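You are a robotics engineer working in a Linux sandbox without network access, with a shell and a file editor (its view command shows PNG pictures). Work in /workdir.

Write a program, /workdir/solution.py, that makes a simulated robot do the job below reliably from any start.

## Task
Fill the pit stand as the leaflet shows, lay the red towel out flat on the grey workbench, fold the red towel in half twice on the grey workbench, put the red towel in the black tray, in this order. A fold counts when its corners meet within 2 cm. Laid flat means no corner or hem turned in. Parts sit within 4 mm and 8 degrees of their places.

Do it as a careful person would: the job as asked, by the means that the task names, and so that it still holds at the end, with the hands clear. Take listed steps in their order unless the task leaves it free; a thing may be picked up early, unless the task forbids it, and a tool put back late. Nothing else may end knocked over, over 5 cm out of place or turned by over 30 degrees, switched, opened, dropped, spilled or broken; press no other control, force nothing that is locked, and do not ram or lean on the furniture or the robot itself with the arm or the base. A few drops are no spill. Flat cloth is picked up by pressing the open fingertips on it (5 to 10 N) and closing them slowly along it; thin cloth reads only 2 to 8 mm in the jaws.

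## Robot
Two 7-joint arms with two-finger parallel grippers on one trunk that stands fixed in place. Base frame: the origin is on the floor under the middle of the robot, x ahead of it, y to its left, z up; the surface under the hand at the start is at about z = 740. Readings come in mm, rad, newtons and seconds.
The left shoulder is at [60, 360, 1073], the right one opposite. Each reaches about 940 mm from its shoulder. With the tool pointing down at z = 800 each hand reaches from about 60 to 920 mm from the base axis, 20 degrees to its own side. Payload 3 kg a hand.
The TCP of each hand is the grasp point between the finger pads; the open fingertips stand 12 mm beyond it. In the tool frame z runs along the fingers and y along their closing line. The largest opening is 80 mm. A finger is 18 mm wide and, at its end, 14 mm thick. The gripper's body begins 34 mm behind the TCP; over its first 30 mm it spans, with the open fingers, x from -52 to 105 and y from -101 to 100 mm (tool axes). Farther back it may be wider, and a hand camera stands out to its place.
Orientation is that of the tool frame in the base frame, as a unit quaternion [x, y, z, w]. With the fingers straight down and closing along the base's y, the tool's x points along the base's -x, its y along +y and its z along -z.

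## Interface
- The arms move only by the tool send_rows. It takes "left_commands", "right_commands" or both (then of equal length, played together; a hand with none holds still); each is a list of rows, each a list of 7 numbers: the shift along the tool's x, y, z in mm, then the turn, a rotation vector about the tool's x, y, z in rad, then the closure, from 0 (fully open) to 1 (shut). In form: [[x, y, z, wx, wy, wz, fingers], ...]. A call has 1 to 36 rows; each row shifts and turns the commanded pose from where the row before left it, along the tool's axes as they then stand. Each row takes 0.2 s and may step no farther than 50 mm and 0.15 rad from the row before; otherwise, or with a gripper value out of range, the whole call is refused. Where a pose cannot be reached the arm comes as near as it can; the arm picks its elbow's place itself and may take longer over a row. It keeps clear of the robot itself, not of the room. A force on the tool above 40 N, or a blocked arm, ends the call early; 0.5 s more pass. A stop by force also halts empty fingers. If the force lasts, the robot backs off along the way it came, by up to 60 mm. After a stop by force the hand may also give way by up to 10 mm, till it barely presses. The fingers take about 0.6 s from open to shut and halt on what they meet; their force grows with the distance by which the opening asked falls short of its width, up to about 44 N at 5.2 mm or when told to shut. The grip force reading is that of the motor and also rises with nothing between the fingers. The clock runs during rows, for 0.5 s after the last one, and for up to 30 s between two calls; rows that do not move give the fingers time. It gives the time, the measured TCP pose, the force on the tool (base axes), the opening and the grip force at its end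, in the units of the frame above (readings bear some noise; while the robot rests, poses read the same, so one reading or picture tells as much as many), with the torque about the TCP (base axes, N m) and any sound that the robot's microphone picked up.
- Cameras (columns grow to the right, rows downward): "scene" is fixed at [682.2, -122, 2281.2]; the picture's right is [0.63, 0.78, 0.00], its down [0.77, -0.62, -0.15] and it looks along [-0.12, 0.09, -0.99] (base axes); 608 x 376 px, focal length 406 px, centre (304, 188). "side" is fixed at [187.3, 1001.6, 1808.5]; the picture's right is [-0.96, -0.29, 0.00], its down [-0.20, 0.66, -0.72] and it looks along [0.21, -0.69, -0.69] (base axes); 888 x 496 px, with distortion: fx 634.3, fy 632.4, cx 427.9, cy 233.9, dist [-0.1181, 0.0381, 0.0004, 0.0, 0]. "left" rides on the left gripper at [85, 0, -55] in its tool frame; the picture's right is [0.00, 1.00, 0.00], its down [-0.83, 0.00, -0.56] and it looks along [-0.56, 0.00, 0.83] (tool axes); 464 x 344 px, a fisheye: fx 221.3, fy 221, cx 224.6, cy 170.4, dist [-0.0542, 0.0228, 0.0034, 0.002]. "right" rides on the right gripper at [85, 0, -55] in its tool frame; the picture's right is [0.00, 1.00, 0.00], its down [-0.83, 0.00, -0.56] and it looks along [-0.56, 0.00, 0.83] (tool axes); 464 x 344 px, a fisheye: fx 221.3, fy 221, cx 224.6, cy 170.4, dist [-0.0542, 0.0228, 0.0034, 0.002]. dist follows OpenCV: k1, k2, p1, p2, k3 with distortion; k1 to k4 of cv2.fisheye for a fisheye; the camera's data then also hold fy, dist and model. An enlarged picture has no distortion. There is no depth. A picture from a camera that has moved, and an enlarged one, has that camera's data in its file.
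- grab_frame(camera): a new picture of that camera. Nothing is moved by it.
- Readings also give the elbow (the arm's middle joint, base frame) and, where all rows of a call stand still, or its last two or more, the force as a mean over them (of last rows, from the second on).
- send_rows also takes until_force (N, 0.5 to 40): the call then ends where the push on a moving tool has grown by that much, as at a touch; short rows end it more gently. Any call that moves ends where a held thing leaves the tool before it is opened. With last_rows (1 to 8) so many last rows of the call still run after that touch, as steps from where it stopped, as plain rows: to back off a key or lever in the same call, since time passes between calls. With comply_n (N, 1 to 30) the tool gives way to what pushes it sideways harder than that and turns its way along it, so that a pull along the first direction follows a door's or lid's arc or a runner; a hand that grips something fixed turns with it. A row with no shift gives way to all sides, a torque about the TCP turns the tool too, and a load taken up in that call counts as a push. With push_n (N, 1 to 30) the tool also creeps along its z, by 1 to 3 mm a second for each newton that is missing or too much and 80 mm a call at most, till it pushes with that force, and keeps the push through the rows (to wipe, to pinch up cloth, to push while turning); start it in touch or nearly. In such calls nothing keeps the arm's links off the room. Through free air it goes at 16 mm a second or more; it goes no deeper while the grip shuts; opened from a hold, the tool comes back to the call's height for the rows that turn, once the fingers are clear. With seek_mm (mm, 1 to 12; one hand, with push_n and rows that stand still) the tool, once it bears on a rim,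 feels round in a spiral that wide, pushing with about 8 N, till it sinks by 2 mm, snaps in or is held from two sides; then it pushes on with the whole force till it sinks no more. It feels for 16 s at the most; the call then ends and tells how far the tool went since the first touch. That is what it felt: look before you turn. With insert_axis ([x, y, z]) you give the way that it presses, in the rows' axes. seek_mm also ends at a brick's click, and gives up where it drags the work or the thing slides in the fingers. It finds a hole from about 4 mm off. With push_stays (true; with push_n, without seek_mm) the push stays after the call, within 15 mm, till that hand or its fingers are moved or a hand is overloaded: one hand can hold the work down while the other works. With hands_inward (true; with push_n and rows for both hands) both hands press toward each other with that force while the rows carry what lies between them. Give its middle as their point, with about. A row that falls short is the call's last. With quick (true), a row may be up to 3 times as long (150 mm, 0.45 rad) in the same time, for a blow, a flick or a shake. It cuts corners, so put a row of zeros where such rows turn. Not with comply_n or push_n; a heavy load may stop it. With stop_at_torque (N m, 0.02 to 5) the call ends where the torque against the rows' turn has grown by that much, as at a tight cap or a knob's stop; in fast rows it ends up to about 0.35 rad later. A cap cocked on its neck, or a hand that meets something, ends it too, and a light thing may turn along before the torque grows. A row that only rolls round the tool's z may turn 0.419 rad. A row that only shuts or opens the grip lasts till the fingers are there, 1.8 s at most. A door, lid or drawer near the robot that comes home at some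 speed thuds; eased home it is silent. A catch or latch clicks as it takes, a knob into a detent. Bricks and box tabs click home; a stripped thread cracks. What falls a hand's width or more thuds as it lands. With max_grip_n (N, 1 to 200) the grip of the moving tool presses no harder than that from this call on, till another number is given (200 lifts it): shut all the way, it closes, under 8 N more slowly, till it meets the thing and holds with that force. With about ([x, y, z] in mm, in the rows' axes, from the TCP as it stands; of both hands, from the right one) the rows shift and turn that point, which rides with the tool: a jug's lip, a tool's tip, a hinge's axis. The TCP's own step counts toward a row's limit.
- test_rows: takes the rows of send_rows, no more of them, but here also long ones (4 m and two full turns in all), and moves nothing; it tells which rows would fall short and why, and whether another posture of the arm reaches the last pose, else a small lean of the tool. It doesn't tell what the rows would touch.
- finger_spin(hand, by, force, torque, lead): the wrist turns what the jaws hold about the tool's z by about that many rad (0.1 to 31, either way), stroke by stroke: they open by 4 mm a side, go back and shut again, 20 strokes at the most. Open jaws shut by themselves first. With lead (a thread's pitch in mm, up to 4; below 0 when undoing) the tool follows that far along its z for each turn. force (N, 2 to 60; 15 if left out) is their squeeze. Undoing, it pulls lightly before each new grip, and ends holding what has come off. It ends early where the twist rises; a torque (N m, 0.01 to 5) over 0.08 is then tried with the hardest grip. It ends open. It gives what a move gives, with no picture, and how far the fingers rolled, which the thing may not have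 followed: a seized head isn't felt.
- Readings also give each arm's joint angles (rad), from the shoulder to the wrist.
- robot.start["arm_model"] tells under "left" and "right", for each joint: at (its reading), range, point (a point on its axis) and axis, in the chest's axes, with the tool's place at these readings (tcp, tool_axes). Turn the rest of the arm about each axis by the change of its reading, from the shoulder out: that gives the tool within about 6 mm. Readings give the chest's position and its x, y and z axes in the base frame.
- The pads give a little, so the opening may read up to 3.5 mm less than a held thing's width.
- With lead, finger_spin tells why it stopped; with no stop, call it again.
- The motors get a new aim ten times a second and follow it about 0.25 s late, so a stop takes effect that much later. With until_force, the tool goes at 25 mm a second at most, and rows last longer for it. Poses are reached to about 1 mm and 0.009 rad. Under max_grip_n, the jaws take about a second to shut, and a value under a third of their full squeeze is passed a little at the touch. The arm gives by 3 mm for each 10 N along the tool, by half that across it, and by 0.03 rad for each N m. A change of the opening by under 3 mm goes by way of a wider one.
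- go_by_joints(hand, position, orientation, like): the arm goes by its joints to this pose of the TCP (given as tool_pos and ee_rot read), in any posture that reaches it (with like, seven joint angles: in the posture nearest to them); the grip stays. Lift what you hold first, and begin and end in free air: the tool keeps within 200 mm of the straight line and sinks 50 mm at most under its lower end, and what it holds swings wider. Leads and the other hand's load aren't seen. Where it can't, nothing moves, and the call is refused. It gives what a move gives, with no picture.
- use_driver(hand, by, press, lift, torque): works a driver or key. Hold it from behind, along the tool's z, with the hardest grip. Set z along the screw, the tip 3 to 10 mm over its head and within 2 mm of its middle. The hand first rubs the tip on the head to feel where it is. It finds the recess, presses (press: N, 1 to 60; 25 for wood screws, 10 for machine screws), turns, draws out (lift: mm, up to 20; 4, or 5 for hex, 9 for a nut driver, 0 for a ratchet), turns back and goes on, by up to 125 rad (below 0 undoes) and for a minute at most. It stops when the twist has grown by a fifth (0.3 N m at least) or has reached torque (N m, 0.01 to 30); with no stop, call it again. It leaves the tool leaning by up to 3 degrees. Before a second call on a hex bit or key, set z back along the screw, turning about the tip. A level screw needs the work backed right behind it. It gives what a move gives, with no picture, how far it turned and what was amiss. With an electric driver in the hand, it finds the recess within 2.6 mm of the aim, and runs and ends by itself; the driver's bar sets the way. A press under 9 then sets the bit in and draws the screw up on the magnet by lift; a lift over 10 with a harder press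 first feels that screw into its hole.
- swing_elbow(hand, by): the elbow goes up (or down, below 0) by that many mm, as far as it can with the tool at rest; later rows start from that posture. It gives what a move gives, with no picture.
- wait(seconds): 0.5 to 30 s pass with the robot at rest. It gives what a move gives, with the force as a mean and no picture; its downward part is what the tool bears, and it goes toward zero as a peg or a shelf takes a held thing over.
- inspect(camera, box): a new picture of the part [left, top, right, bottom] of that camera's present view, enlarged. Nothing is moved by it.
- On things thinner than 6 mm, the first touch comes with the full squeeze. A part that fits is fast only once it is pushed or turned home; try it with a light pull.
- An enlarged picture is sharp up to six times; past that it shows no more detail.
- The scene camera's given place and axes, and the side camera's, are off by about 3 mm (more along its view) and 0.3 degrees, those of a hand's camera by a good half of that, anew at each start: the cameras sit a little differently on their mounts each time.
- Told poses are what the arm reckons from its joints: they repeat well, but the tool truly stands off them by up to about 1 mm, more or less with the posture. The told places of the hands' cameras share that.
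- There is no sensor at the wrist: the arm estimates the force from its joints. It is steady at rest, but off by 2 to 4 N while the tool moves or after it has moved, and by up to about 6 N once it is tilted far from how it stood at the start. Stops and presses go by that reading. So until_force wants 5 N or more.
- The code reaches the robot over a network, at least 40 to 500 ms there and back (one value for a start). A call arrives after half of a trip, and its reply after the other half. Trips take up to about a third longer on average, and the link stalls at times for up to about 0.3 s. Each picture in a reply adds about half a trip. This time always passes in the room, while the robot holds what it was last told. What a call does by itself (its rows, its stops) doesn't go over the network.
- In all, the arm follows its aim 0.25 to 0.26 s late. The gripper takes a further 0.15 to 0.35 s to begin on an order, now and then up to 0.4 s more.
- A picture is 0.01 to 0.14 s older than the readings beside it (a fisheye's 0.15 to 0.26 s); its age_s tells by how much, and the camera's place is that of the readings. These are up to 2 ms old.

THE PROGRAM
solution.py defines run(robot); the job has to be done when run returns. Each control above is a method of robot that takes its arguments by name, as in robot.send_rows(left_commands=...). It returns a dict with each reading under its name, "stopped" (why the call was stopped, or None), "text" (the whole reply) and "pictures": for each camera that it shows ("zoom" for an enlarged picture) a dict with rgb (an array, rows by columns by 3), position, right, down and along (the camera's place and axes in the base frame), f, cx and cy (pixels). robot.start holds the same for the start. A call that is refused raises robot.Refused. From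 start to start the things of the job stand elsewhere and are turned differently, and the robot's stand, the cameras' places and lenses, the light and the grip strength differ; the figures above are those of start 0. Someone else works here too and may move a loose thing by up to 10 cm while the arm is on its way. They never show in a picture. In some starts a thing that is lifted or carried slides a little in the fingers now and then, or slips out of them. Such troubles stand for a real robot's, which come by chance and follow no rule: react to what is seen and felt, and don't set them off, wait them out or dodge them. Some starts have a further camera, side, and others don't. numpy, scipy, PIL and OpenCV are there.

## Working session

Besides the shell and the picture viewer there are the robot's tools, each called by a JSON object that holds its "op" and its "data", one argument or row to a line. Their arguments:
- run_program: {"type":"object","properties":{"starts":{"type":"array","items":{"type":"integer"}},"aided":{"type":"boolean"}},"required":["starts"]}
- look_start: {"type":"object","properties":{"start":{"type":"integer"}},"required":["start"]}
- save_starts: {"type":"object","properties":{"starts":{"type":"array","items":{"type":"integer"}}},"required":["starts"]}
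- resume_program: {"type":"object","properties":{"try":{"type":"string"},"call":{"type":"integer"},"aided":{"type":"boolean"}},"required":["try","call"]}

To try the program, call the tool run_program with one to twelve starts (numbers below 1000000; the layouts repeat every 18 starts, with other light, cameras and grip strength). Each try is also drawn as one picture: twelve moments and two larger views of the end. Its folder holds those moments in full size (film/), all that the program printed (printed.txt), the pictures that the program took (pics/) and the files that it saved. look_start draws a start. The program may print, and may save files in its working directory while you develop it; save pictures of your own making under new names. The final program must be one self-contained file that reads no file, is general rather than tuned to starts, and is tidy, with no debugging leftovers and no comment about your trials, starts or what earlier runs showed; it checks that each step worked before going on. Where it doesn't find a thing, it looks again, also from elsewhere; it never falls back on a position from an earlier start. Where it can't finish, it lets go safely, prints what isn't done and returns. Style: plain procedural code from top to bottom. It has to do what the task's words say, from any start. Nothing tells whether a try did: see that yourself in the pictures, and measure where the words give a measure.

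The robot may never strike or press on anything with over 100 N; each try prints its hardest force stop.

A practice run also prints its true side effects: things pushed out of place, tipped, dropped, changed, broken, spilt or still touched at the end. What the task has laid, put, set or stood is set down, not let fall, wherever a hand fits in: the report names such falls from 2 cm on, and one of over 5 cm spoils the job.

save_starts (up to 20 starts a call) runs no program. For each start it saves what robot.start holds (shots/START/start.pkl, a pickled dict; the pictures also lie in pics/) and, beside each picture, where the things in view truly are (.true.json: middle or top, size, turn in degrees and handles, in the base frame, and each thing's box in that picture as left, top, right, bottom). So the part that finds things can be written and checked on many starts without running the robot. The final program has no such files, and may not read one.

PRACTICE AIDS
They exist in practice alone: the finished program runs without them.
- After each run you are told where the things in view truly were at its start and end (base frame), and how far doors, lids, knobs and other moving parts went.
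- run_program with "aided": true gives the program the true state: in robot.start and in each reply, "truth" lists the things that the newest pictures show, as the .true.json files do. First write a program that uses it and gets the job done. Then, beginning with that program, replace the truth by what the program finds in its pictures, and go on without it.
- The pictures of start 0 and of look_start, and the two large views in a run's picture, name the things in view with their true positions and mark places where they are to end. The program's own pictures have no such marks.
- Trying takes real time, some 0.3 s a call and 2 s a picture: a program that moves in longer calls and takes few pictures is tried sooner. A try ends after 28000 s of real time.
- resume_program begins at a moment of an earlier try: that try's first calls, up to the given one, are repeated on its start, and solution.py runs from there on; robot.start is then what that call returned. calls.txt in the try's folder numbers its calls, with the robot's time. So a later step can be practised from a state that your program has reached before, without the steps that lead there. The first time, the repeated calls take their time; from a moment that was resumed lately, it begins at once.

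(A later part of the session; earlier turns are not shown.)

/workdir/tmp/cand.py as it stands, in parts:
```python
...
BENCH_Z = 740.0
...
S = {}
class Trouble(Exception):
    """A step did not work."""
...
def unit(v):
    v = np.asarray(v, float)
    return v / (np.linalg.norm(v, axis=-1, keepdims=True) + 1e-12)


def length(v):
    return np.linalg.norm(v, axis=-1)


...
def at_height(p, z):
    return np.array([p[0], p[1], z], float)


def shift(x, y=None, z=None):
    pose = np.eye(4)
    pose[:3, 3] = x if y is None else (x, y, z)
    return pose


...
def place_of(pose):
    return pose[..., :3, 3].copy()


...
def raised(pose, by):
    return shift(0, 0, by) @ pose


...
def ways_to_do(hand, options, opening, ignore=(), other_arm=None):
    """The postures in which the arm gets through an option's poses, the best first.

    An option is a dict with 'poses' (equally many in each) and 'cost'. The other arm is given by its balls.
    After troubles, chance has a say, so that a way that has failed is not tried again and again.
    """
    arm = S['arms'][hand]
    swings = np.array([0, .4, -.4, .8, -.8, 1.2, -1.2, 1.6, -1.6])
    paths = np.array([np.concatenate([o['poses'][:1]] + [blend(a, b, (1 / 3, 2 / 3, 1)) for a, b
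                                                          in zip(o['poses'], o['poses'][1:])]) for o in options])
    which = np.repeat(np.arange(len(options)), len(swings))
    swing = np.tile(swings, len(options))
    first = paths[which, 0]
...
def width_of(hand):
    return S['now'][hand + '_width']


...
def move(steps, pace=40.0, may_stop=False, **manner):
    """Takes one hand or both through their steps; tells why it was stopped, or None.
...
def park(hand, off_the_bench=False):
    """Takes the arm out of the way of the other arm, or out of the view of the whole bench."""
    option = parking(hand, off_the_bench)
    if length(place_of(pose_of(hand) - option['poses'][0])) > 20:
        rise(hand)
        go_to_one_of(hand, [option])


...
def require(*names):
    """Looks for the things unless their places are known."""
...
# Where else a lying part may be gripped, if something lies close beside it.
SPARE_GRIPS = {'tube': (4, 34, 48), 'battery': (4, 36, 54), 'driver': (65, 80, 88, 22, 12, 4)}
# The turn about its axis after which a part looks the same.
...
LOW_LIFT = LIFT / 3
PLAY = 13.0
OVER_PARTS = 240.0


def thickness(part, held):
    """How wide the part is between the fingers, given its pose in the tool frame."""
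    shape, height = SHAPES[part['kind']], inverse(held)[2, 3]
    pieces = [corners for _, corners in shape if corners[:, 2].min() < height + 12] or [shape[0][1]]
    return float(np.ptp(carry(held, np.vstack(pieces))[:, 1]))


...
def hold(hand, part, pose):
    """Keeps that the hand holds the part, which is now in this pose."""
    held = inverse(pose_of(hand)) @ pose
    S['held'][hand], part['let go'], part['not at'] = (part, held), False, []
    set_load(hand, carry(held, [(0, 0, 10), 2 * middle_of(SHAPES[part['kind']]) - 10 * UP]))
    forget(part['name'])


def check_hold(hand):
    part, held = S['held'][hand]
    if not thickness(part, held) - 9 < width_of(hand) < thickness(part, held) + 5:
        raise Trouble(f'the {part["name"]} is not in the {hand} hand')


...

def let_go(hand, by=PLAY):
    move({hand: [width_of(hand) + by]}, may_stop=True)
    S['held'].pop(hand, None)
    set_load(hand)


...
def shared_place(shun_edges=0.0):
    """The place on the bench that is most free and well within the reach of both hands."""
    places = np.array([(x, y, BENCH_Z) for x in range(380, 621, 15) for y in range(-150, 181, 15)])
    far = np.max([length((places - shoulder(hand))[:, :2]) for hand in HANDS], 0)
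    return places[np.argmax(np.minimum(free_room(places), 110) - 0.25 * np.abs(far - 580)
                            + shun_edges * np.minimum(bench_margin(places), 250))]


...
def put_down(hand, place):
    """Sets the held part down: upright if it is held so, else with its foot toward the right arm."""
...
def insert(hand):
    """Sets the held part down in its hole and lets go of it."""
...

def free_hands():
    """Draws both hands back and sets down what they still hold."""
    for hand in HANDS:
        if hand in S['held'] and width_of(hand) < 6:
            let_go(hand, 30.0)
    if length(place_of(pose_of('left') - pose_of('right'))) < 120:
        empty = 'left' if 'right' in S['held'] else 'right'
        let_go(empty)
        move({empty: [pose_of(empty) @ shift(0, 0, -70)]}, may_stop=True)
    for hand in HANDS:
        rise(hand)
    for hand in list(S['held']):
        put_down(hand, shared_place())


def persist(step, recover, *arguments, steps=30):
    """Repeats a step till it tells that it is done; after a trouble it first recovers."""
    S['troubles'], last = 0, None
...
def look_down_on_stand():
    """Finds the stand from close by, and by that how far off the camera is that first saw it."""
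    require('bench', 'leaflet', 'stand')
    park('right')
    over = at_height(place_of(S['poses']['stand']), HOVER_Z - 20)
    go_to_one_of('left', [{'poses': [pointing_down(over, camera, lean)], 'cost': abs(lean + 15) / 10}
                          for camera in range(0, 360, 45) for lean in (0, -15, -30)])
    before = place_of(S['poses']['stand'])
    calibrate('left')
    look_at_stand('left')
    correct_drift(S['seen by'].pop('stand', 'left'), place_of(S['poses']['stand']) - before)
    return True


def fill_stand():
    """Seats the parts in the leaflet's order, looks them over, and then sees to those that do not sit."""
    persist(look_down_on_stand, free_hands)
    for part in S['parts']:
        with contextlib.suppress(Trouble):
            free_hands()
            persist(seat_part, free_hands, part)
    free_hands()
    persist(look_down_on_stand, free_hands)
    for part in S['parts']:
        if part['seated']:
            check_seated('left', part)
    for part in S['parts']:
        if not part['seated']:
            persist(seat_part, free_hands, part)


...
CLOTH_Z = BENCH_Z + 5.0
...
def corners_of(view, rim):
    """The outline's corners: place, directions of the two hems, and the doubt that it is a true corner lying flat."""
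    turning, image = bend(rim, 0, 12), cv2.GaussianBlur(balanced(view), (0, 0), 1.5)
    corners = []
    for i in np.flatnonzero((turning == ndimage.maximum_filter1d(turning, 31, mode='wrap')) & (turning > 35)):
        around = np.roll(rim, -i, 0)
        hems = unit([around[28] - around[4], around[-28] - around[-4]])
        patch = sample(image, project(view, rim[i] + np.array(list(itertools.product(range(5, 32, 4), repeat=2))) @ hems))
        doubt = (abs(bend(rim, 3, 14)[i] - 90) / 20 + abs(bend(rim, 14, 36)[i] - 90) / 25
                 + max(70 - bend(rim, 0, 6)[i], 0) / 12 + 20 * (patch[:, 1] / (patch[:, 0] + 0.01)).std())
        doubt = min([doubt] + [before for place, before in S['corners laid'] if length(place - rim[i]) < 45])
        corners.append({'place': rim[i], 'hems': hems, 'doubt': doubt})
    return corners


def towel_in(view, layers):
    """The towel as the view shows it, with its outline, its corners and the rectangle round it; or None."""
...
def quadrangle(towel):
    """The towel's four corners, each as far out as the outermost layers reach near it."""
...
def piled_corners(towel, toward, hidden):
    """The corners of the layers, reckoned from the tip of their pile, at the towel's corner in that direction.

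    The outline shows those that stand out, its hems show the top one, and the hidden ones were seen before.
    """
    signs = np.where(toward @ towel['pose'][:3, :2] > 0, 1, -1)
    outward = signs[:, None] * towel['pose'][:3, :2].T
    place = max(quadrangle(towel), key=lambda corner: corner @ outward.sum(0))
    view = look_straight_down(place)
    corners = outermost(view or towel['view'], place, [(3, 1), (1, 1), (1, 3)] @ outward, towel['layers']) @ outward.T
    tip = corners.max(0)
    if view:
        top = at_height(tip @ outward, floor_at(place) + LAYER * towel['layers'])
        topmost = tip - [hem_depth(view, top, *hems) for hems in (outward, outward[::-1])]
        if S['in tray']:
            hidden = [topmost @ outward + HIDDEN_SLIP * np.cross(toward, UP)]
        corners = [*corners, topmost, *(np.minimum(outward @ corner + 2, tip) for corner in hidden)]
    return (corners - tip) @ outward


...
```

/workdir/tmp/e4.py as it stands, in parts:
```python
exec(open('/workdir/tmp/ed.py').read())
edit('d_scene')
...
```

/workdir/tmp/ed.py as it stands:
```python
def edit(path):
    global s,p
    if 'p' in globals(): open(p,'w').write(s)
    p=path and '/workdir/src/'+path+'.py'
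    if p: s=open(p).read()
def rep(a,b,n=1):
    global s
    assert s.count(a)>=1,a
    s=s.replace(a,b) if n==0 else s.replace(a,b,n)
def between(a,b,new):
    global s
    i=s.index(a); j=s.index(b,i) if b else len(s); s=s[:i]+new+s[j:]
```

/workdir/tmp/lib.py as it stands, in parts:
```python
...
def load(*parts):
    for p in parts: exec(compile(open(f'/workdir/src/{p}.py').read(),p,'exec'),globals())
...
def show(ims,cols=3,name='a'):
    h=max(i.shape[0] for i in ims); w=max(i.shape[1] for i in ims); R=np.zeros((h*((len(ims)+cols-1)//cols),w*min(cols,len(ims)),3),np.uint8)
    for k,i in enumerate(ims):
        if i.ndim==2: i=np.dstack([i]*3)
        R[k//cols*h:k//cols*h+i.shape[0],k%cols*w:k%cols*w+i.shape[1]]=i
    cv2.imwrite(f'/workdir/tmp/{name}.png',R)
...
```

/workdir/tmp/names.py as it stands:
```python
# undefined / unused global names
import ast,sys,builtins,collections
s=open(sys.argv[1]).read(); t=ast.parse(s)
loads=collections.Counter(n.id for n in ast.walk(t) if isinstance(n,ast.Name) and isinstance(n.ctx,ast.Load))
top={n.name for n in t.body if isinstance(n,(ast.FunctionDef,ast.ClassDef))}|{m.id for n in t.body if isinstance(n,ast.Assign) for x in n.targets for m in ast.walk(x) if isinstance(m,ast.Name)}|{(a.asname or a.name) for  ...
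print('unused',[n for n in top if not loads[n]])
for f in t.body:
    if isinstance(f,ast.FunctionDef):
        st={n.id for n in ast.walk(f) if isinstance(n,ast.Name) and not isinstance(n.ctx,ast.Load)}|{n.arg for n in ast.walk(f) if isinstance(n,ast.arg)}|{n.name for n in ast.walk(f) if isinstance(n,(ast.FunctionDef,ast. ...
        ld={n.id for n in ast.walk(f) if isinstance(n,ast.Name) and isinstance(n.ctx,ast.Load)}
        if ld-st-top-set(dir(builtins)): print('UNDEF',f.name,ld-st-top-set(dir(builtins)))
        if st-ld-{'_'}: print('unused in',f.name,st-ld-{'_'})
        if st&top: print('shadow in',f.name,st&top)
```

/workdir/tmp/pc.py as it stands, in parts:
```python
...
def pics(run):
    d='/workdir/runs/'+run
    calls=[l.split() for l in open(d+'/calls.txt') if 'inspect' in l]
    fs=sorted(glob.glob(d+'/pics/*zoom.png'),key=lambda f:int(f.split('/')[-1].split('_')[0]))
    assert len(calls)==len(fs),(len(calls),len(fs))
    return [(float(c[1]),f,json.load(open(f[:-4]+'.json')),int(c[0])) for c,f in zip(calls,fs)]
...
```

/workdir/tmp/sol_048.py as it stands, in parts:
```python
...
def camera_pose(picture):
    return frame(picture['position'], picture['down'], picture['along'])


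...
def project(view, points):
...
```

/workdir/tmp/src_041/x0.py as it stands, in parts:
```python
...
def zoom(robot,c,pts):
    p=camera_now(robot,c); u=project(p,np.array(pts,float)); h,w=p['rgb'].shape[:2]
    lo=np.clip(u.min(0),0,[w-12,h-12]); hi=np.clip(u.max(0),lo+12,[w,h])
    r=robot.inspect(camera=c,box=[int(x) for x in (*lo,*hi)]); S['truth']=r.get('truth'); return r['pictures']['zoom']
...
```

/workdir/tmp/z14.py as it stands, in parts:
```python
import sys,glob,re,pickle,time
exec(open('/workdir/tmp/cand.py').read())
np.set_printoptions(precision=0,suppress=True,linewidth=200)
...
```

```bash
cd /workdir && head -c 300 runs/049_start209/printed.txt; echo; cat runs/048_start209/pics/175_zoom.json; cat > tmp/z19.py <<'E'
import sys,glob,json
exec(open('/workdir/tmp/sol_048.py').read())
from PIL import Image
np.set_printoptions(precision=2,suppress=True)
def V(f):
    j=json.load(open(f[:-4]+'.json')); v=dict(j,rgb=np.maximum(np.array(Image.open(f).convert('RGB')),1),camera='left'); v['pose']=camera_pose(v); return v
v=V('runs/048_start209/pics/175_zoom.png')
im=v['rgb'].copy()
for p in [(603,257,754),(546,288,754),(546,192,754)]:
    q=project(v,np.array([p],float))[0]; print(q); cv2.circle(im,tuple(int(a) for a in q),4,(0,255,0),-1)
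b=np.array(Image.open('runs/049_start209/pics/180_left.png').convert('RGB'))
b=cv2.resize(b,None,fx=im.shape[0]/b.shape[0],fy=im.shape[0]/b.shape[0])
Image.fromarray(np.hstack([im,b[:im.shape[0]]])).save('tmp/m.png')
E
python3 tmp/z19.py
```

```text
{'left_tool_pos': [627.1, 255.7, 759.4], 'left_ee_rot': [0.999, -0.04, 0.003, 0.001], 'left_width': 7.8, 'left_gripper_force': 36.0}
[{'name': 'pit stand', 'centre': [408.0, 296.0, 751.0], 'size': [210.0, 104.0, 22.0], 'yaw': -96.0, 'tilt': 0, 'foot_top_z': [740.0, 762.0]}, {'name': 'red oil tube', 
{"position": [711.6, 257.7, 938.9], "right": [-0.0178, -0.9999, -0.0036], "down": [-0.8263, 0.0126, 0.5631], "along": [-0.5629, 0.013, -0.8264], "f": 426.5, "cx": 234.9, "cy": 274.1, "age_s": 0.182}[240.98 244.94]
[188.22 330.91]
[354.96 329.1 ]
```

View /workdir/tmp/m.png

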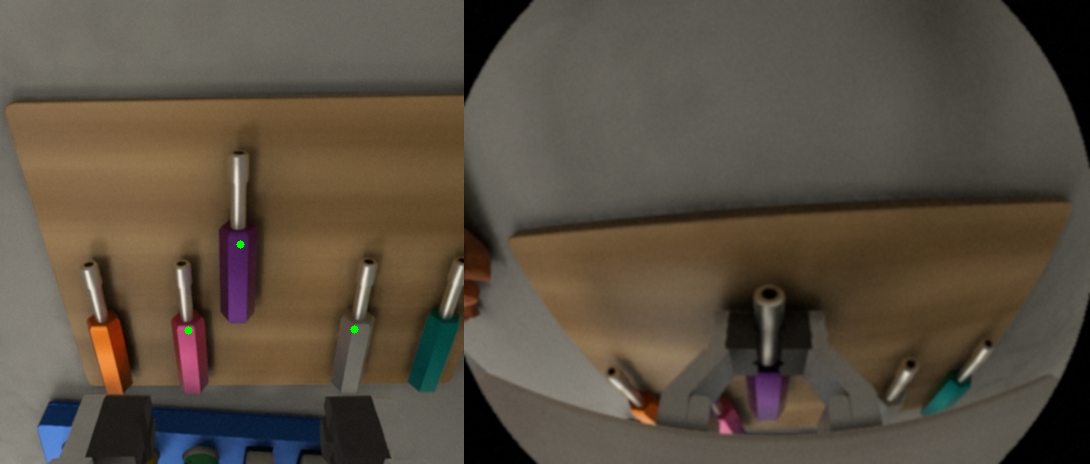

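```bash
cd /workdir && sed -n 78,84p src/c_fit.py; python3 - <<'E'
exec(open('/workdir/tmp/ed.py').read())
edit('e_stand')
rep("(65, 80, 88, 22, 12, 4)","(65, 80, 88, 19, 12, 4)")
rep("PLAY = 13.0\n","PLAY = 13.0\nEMPTY_WIDTH = 4.0\n")
between('def check_hold(hand):','def let_go(','''def holds_well(hand):
    thick = thickness(*S['held'][hand])
    return max(thick - 9, EMPTY_WIDTH) < width_of(hand) < thick + 5


def check_hold(hand):
    if not holds_well(hand):
        raise Trouble(f'the {S["held"][hand][0]["name"]} is not in the {hand} hand')


def grip(hand, part, pose):
    """Shuts the fingers on the part, which is in this pose; opens them again if they do not get it."""
    opening = width_of(hand)
    hold(hand, part, pose)
    if move({hand: [0.0]}, may_stop=True):
        move({hand: [0.0]})
    if not holds_well(hand):
        let_go(hand, opening - width_of(hand))
        raise Trouble(f'the {hand} hand has missed the {part["name"]}')


''')
rep('''    check_hold(hand)
    move({hand: [raised(tool, 25)]}, pace=25.0)
''','''    if width_of(hand) < EMPTY_WIDTH:
        return let_go(hand, 30.0)
    move({hand: [raised(tool, 25 if holds_well(hand) and width_of(hand) > 12 else 90)]}, pace=25.0)
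''')
rep("if hand in S['held'] and width_of(hand) < 6:","if hand in S['held'] and width_of(hand) < EMPTY_WIDTH:")
rep('''    free_hands()
    persist(look_down_on_stand, free_hands)
    for part in S['parts']:
        if part['seated']:''','''    persist(look_down_on_stand, free_hands)
    for part in S['parts']:
        if part['seated']:''')
rep('''    require('bench', 'leaflet', 'stand')
    park('right')
''','''    if S['held']:
        free_hands()
    require('bench', 'leaflet', 'stand')
    park('right')
''')
edit(None)
E
./final tmp/cand.py; python3 tmp/names.py tmp/cand.py; sed -n '/^def outermost/,/^def piled/p' src/f_cloth.py; sed -n 1,12p src/f_cloth.py
sed -i "s/    k=\[i for i in range(len(fs)-14,len(fs))\(.*\)\]\[-1\]$/    k=([None]+[i for i in range(len(fs)-14,len(fs))\1])[-1]\n    if k is None or 'Stopped' in open(d+'\/printed.txt').read(): continue/" tmp/z11.py; OMP_NUM_THREADS=1 python3 tmp/z11.py 048
```

```text
    'battery': [('own', np.vstack([slab(16.1, 31.3, 1.8, 0), slab(17.8, 33, 2.6, 0.8, 21)])),
                ('pale', slab(18.3, 33.5, 2.6, 21, 37)),
                ('own', np.vstack([slab(17.8, 33, 2.6, 37, 57.2), slab(16.1, 31.3, 1.8, 58.1)]))],
    'driver': [('pale', turned((3.8, 0), (4.5, 0.7), (4.5, 10.5), (3.6, 12.5))), ('pale', turned((3.6, 12.5), (3.6, 34.3))),
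               ('own', turned((7, 34.3), (9.6, 37.2), (9.6, 89.2), (8, 91.5), sides=6))],
    'pads': [('own', box_corners((0, side * 44.5, 2.4), (18, 9.1, 14.7))) for side in (-1, 1)],
    'stand': [('own', slab(209.4, 103.2, 4, 3, STAND_HEIGHT))],
2606 lines; longest 135
unused ['run']
def outermost(view, place, directions, layers):
    """The points of the towel, near the place, that lie farthest out in each of the directions."""
    points = square_about(place, 45, CLOTH_Z)
    pixels = project(view, points)
    red = sample(view['rgb'], pixels)[..., 0] * (footprint(view, place, 45, layers) > 0.5) * in_picture(view, pixels)
    found = [patch for patch in patches(red > red.max() / 6) if len(patch) > 60]
    if not found:
        raise Trouble('the towel is no longer where it was')
    points = points[tuple(np.vstack(found).T[::-1])]
    return points[np.argmax(directions @ points.T, 1)]


def hem_depth(view, tip, across, along):
    """How far in from the tip of a pile of corners the hem of the top layer runs: it is the innermost sharp edge."""
    depth, span = np.mgrid[50:-5:-1 / 3, 4:26:1 / 3]
    pixels = project(view, tip - depth[..., None] * across - span[..., None] * along)
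    slope = 3 * ndimage.gaussian_filter(np.log(sample(view['rgb'], pixels).sum(2) + 10.0), (1.3, 5), (1, 0))
    edge = np.abs(slope - ndimage.median_filter(slope, (31, 1)))
    sharp = (edge > max(0.035, 8 * np.median(edge))) & (edge == ndimage.maximum_filter1d(edge, 5, 0))
    return np.percentile((depth * sharp).max(0), 60)


def piled_corners(towel, toward, hidden):
# ---------------------------------------------------------------- seeing the towel

TOWEL_SIZE = np.array([294.0, 312.0])
LAYER = 5.5
CLOTH_Z = BENCH_Z + 5.0
FOLD_TOLERANCE = 20.0
# On the way into the tray the layer under the top one slips so far across the towel's diagonal, out of sight.
HIDDEN_SLIP = 11.0


def square_about(middle, reach, z):
    """The points, a mm apart, of a level square: by rows along x, by columns along y."""
  pile [[0, -2], [0, 0], [-1, 0], [-13, 0], [-3, -5]] 204 est 13.4 true None
  pile [[0, -7], [-5, -1], [-6, 0], [-14, -6], [-4, -12]] 205 est 14.3 true None
  pile [[0, -8], [0, -8], [-11, 0], [-5, -10], [0, -15]] 206 est 18.9 true None
  pile [[0, -10], [-7, -1], [-8, 0], [-18, -8], [-9, -14]] 207 est 18.5 true None
  pile [[0, -1], [0, -1], [-1, 0], [-11, -3], [-1, -8]] 208 est 11.5 true None
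  pile [[0, -4], [0, -4], [-6, 0], [-9, -12], [0, -18]] 210 est 18.6 true None
  pile [[0, -13], [-7, 0], [-7, 0], [-11, -11], [-1, -16]] 211 est 17.4 true None
  pile [[0, -14], [-4, -4], [-9, 0], [-17, -12], [-7, -17]] 212 est 17.4 true None
  pile [[0, 0], [0, 0], [0, 0], [-14, -12], [-19, -1]] 213 est 19.0 true None
```

View /workdir/tmp/m.png

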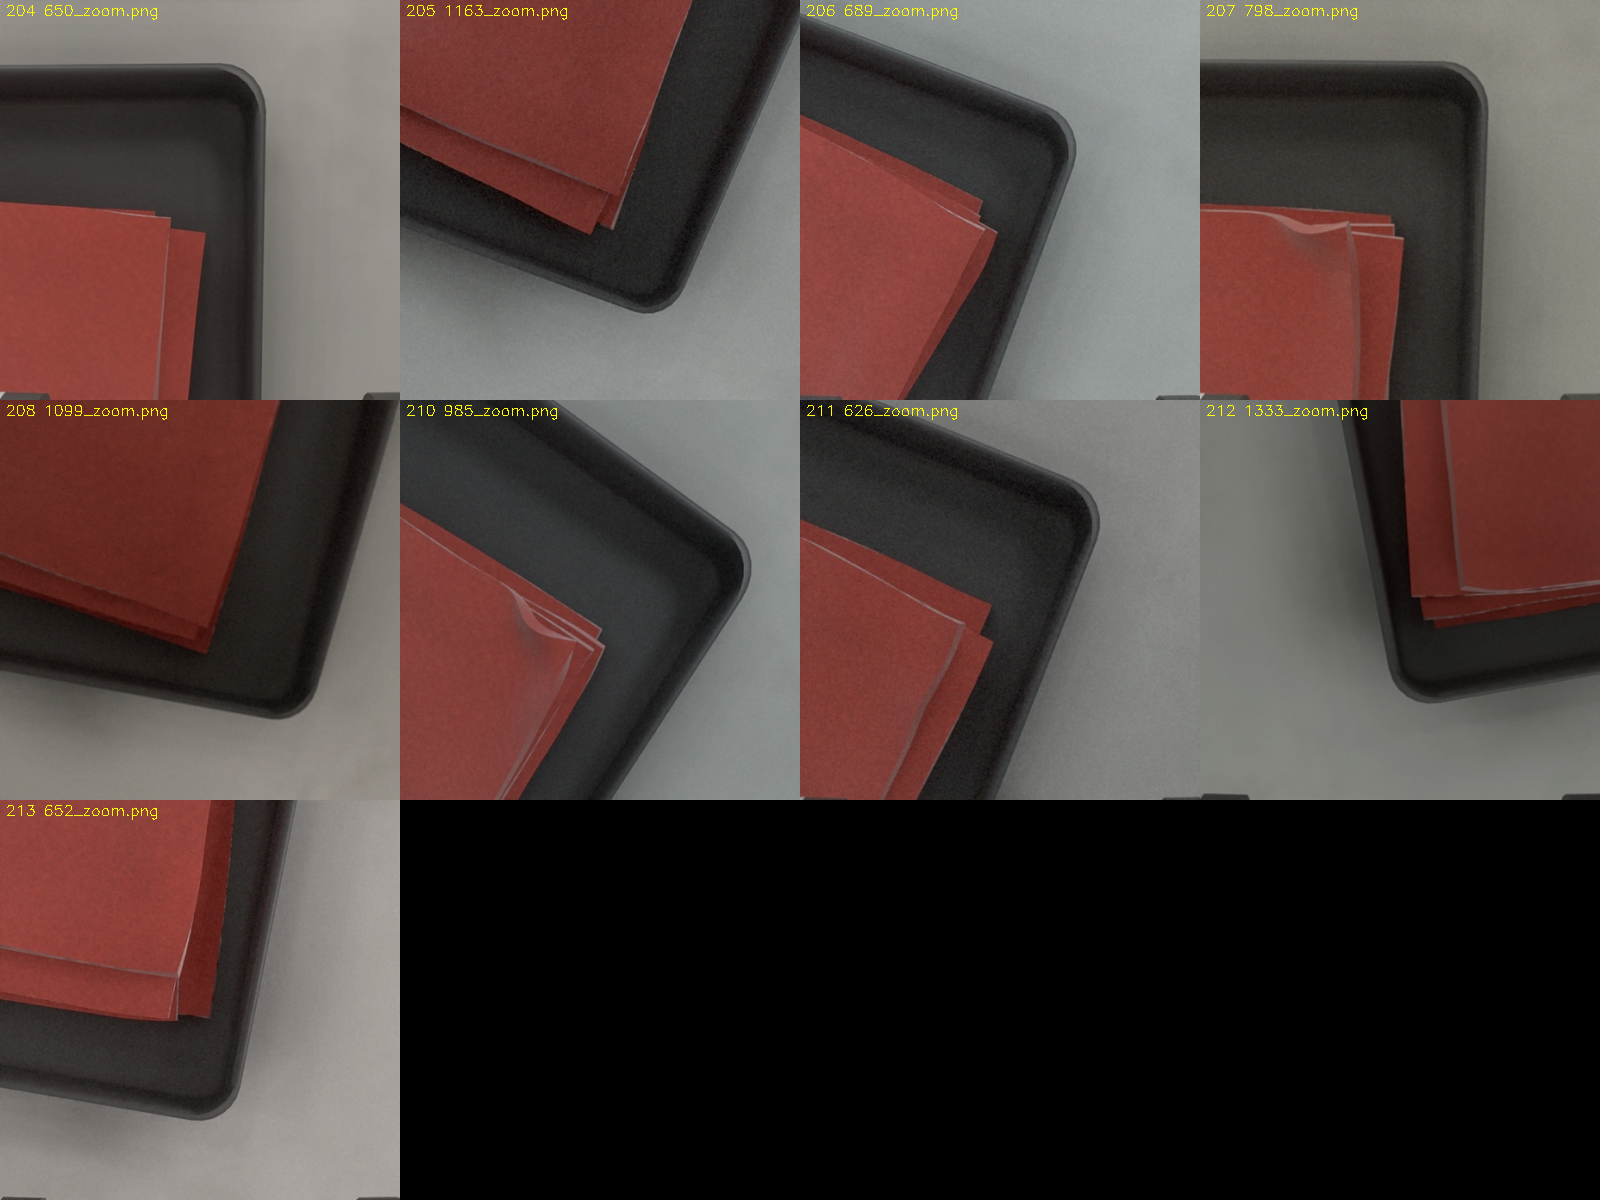

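```bash
cd /workdir && cat > tmp/z20.py <<'E'
import sys,glob,json
exec(open('/workdir/tmp/cand.py').read())
from PIL import Image
sys.path.insert(0,'tmp'); import mont
def V(f):
    j=json.load(open(f[:-4]+'.json')); v=dict(j,rgb=np.maximum(np.array(Image.open(f).convert('RGB')),1),camera='right'); v['pose']=camera_pose(v); return v
floor_at=lambda p:BENCH_Z+4
true=dict(zip(range(180,192),(15,18,15,15,15,26,12,12,14,16,22,15))); show=[]
true.update({194:20,202:21,204:21,205:18,206:13,207:18,208:10,210:10,211:16,212:17,213:18})
old=outermost
def new(k):
    def f(view,place,d,layers):
        outward=np.linalg.solve(np.array([(3,1),(1,3.)]),d[::2])
        P=old(view,place,[(3,1),(1,1),(1,3),(k,1),(1,k),(2*k,1),(1,2*k)]@outward,layers)
        steps=[a for a,b in zip(P[3:5],P[5:]) if length(a-b)<3 and length(a-P[1])<30]
        return np.array([*P[:3],*steps])
    return f
for d in sorted(glob.glob('runs/04[678]_*')):
    fs=sorted(glob.glob(d+'/pics/*zoom.png'),key=lambda f:int(f.split('/')[-1].split('_')[0]))
    k=([None]+[i for i in range(len(fs)-14,len(fs)) if abs(json.load(open(fs[i][:-4]+'.json'))['position'][2]-905)<3 and json.load(open(fs[i][:-4]+'.json'))['f']>380])[-1]
    if k is None or 'Stopped' in open(d+'/printed.txt').read(): continue
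    close,over=V(fs[k]),V(fs[k-1])
    if true.get(int(d[-3:]),0)>=20: show.append(fs[k])
    S.update({'poses':{'bench':shift(560,0,740)},'corners laid':[],'in tray':True,'white':{},'troubles':0})
    try:
        towel=towel_in(over,4); look_straight_down=lambda p:close
        c=at_height(close['position'],CLOTH_Z); c=min(quadrangle(towel),key=lambda q:length(q-c)); o=[]
        for outermost in (old,new(5),new(8)):
            P=piled_corners(towel,unit(c-place_of(towel['pose'])),[]); o.append('%.1f'%length(P-P[:,None]).max())
        outermost=old
        print(d[-3:],*o,'true',true.get(int(d[-3:])))
    except Exception as e: print(d,repr(e))
mont.m(show,'tmp/m.png',330,330,5)
E
time OMP_NUM_THREADS=1 python3 tmp/z20.py
```

```text
180 12.4 12.4 16.5 true 15
181 16.9 17.5 17.5 true 18
182 8.6 8.6 8.6 true 15
183 14.1 14.1 14.5 true 15
184 16.7 18.4 18.4 true 15
185 22.2 22.2 22.2 true 26
186 12.7 14.0 12.7 true 12
187 14.5 14.5 15.1 true 12
188 17.8 19.6 19.6 true 14
189 15.0 16.2 16.2 true 16
190 22.8 22.8 22.8 true 22
191 13.7 13.7 15.7 true 15
192 11.0 17.5 17.5 true None
193 13.0 13.0 13.0 true None
194 17.7 18.0 18.0 true 20
195 18.4 18.4 22.8 true None
196 20.2 20.2 22.0 true None
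197 15.2 15.2 15.2 true None
198 15.7 16.5 16.5 true None
201 16.8 17.2 17.2 true None
202 11.8 11.8 11.8 true 21
203 16.0 16.0 18.0 true None
204 13.4 24.1 24.1 true 21
205 14.3 14.3 16.5 true 18
206 18.9 18.9 18.9 true 13
207 18.5 18.5 18.5 true 18
208 11.5 11.5 11.5 true 10
210 18.6 18.2 18.6 true 10
211 17.4 17.4 20.2 true 16
212 17.4 17.4 19.9 true 17
213 19.0 19.0 19.0 true 18
real	0m5.626s
user	0m4.877s
sys	0m0.868s
```

View /workdir/tmp/m.png

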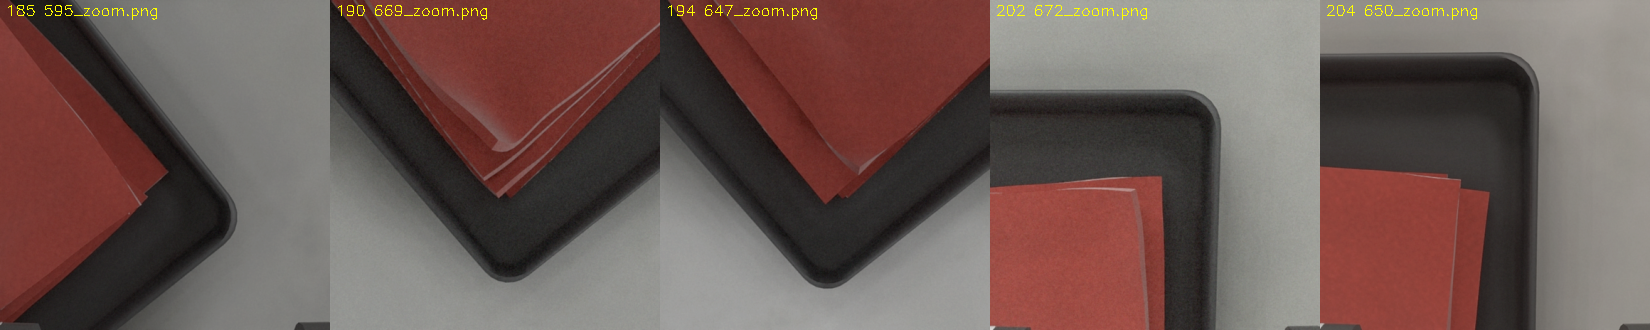

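```bash
cd /workdir && python3 - <<'E'
exec(open('/workdir/tmp/ed.py').read())
edit('f_cloth')
rep('''    corners = outermost(view or towel['view'], place, [(3, 1), (1, 1), (1, 3)] @ outward, towel['layers']) @ outward.T
''','''    probes = [(3, 1), (1, 1), (1, 3), (5, 1), (1, 5), (10, 1), (1, 10)] @ outward
    corners, steps, beyond = np.split(outermost(view or towel['view'], place, probes, towel['layers']) @ outward.T, (3, 5))
    if S['in tray']:
        # A shallow step in the outline is a corner too if a still flatter direction finds the same point.
        corners = np.vstack([corners, steps[(length(steps - beyond) < 3) & (length(steps - corners[1]) < 30)]])
''')
edit('e_stand')
rep('''    if S['held']:
        free_hands()
    require('bench', 'leaflet', 'stand')''','''    require('bench', 'leaflet', 'stand')''')
rep('''    persist(look_down_on_stand, free_hands)
    for part in S['parts']:
        if part['seated']:''','''    persist(free_hands, free_hands)
    persist(look_down_on_stand, free_hands)
    for part in S['parts']:
        if part['seated']:''')
rep('''        put_down(hand, shared_place())


def persist''','''        put_down(hand, shared_place())
    return True


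def persist''')
rep('''        return let_go(hand, 30.0)
''','''        let_go(hand, 30.0)
        return
''')
edit(None)
E
./final tmp/cand.py; python3 tmp/names.py tmp/cand.py; OMP_NUM_THREADS=1 python3 tmp/z11.py 048 | cut -c1-150; diff tmp/sol_048.py tmp/cand.py; grep -n "free_hands" src/[a-h]*.py; ./final; cp solution.py tmp/sol_050.py
```

```text
2611 lines; longest 135
unused ['run']
  pile [[0, -8], [0, -7], [-1, -6], [0, -8], [-23, 0], [-13, -6], [-3, -11]] 204 est 24.1 true None
  pile [[0, -7], [-5, -1], [-6, 0], [-6, 0], [-14, -6], [-4, -12]] 205 est 14.3 true None
  pile [[0, -8], [0, -8], [-11, 0], [-11, 0], [-5, -10], [0, -15]] 206 est 18.9 true None
  pile [[0, -10], [-7, -1], [-8, 0], [0, -10], [-8, 0], [-18, -8], [-9, -14]] 207 est 18.5 true None
  pile [[0, -1], [0, -1], [-1, 0], [0, -1], [-1, 0], [-11, -3], [-1, -8]] 208 est 11.5 true None
  pile [[-1, -4], [-1, -4], [-7, 0], [0, -8], [-7, 0], [-10, -11], [0, -17]] 210 est 18.2 true None
  pile [[0, -13], [-7, 0], [-7, 0], [-7, 0], [-11, -11], [-1, -16]] 211 est 17.4 true None
  pile [[0, -14], [-4, -4], [-9, 0], [0, -14], [-9, 0], [-17, -12], [-7, -17]] 212 est 17.4 true None
  pile [[0, 0], [0, 0], [0, 0], [0, 0], [-14, -12], [-19, -1]] 213 est 19.0 true None
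1188c1188
< SPARE_GRIPS = {'tube': (4, 34, 48), 'battery': (4, 36, 54), 'driver': (65, 80, 88, 22, 12, 4)}
---
> SPARE_GRIPS = {'tube': (4, 34, 48), 'battery': (4, 36, 54), 'driver': (65, 80, 88, 19, 12, 4)}
1196a1197
> EMPTY_WIDTH = 4.0
1220a1222,1226
> def holds_well(hand):
>     thick = thickness(*S['held'][hand])
>     return max(thick - 9, EMPTY_WIDTH) < width_of(hand) < thick + 5
> 
> 
1222,1224c1228,1229
<     part, held = S['held'][hand]
<     if not thickness(part, held) - 9 < width_of(hand) < thickness(part, held) + 5:
<         raise Trouble(f'the {part["name"]} is not in the {hand} hand')
---
>     if not holds_well(hand):
>         raise Trouble(f'the {S["held"][hand][0]["name"]} is not in the {hand} hand')
1228c1233,1234
<     """Shuts the fingers on the part, which is in this pose."""
---
>     """Shuts the fingers on the part, which is in this pose; opens them again if they do not get it."""
>     opening = width_of(hand)
1232c1238,1240
<     check_hold(hand)
---
>     if not holds_well(hand):
>         let_go(hand, opening - width_of(hand))
>         raise Trouble(f'the {hand} hand has missed the {part["name"]}')
1440,1441c1448,1451
<     check_hold(hand)
<     move({hand: [raised(tool, 25)]}, pace=25.0)
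---
>     if width_of(hand) < EMPTY_WIDTH:
>         let_go(hand, 30.0)
>         return
>     move({hand: [raised(tool, 25 if holds_well(hand) and width_of(hand) > 12 else 90)]}, pace=25.0)
1729c1739
<         if hand in S['held'] and width_of(hand) < 6:
---
>         if hand in S['held'] and width_of(hand) < EMPTY_WIDTH:
1738a1749
>     return True
1795c1806
<     free_hands()
---
>     persist(free_hands, free_hands)
1978c1989,1993
<     corners = outermost(view or towel['view'], place, [(3, 1), (1, 1), (1, 3)] @ outward, towel['layers']) @ outward.T
---
>     probes = [(3, 1), (1, 1), (1, 3), (5, 1), (1, 5), (10, 1), (1, 10)] @ outward
>     corners, steps, beyond = np.split(outermost(view or towel['view'], place, probes, towel['layers']) @ outward.T, (3, 5))
>     if S['in tray']:
>         # A shallow step in the outline is a corner too if a still flatter direction finds the same point.
>         corners = np.vstack([corners, steps[(length(steps - beyond) < 3) & (length(steps - corners[1]) < 30)]])
src/e_stand.py:564:def free_hands():
src/e_stand.py:631:    persist(look_down_on_stand, free_hands)
src/e_stand.py:634:            free_hands()
src/e_stand.py:635:            persist(seat_part, free_hands, part)
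src/e_stand.py:636:    persist(free_hands, free_hands)
src/e_stand.py:637:    persist(look_down_on_stand, free_hands)
src/e_stand.py:643:            persist(seat_part, free_hands, part)
src/h_run.py:19:    tidying = [free_hands]
src/h_run.py:22:        persist(require, free_hands, 'tray')
2611 lines; longest 135
```

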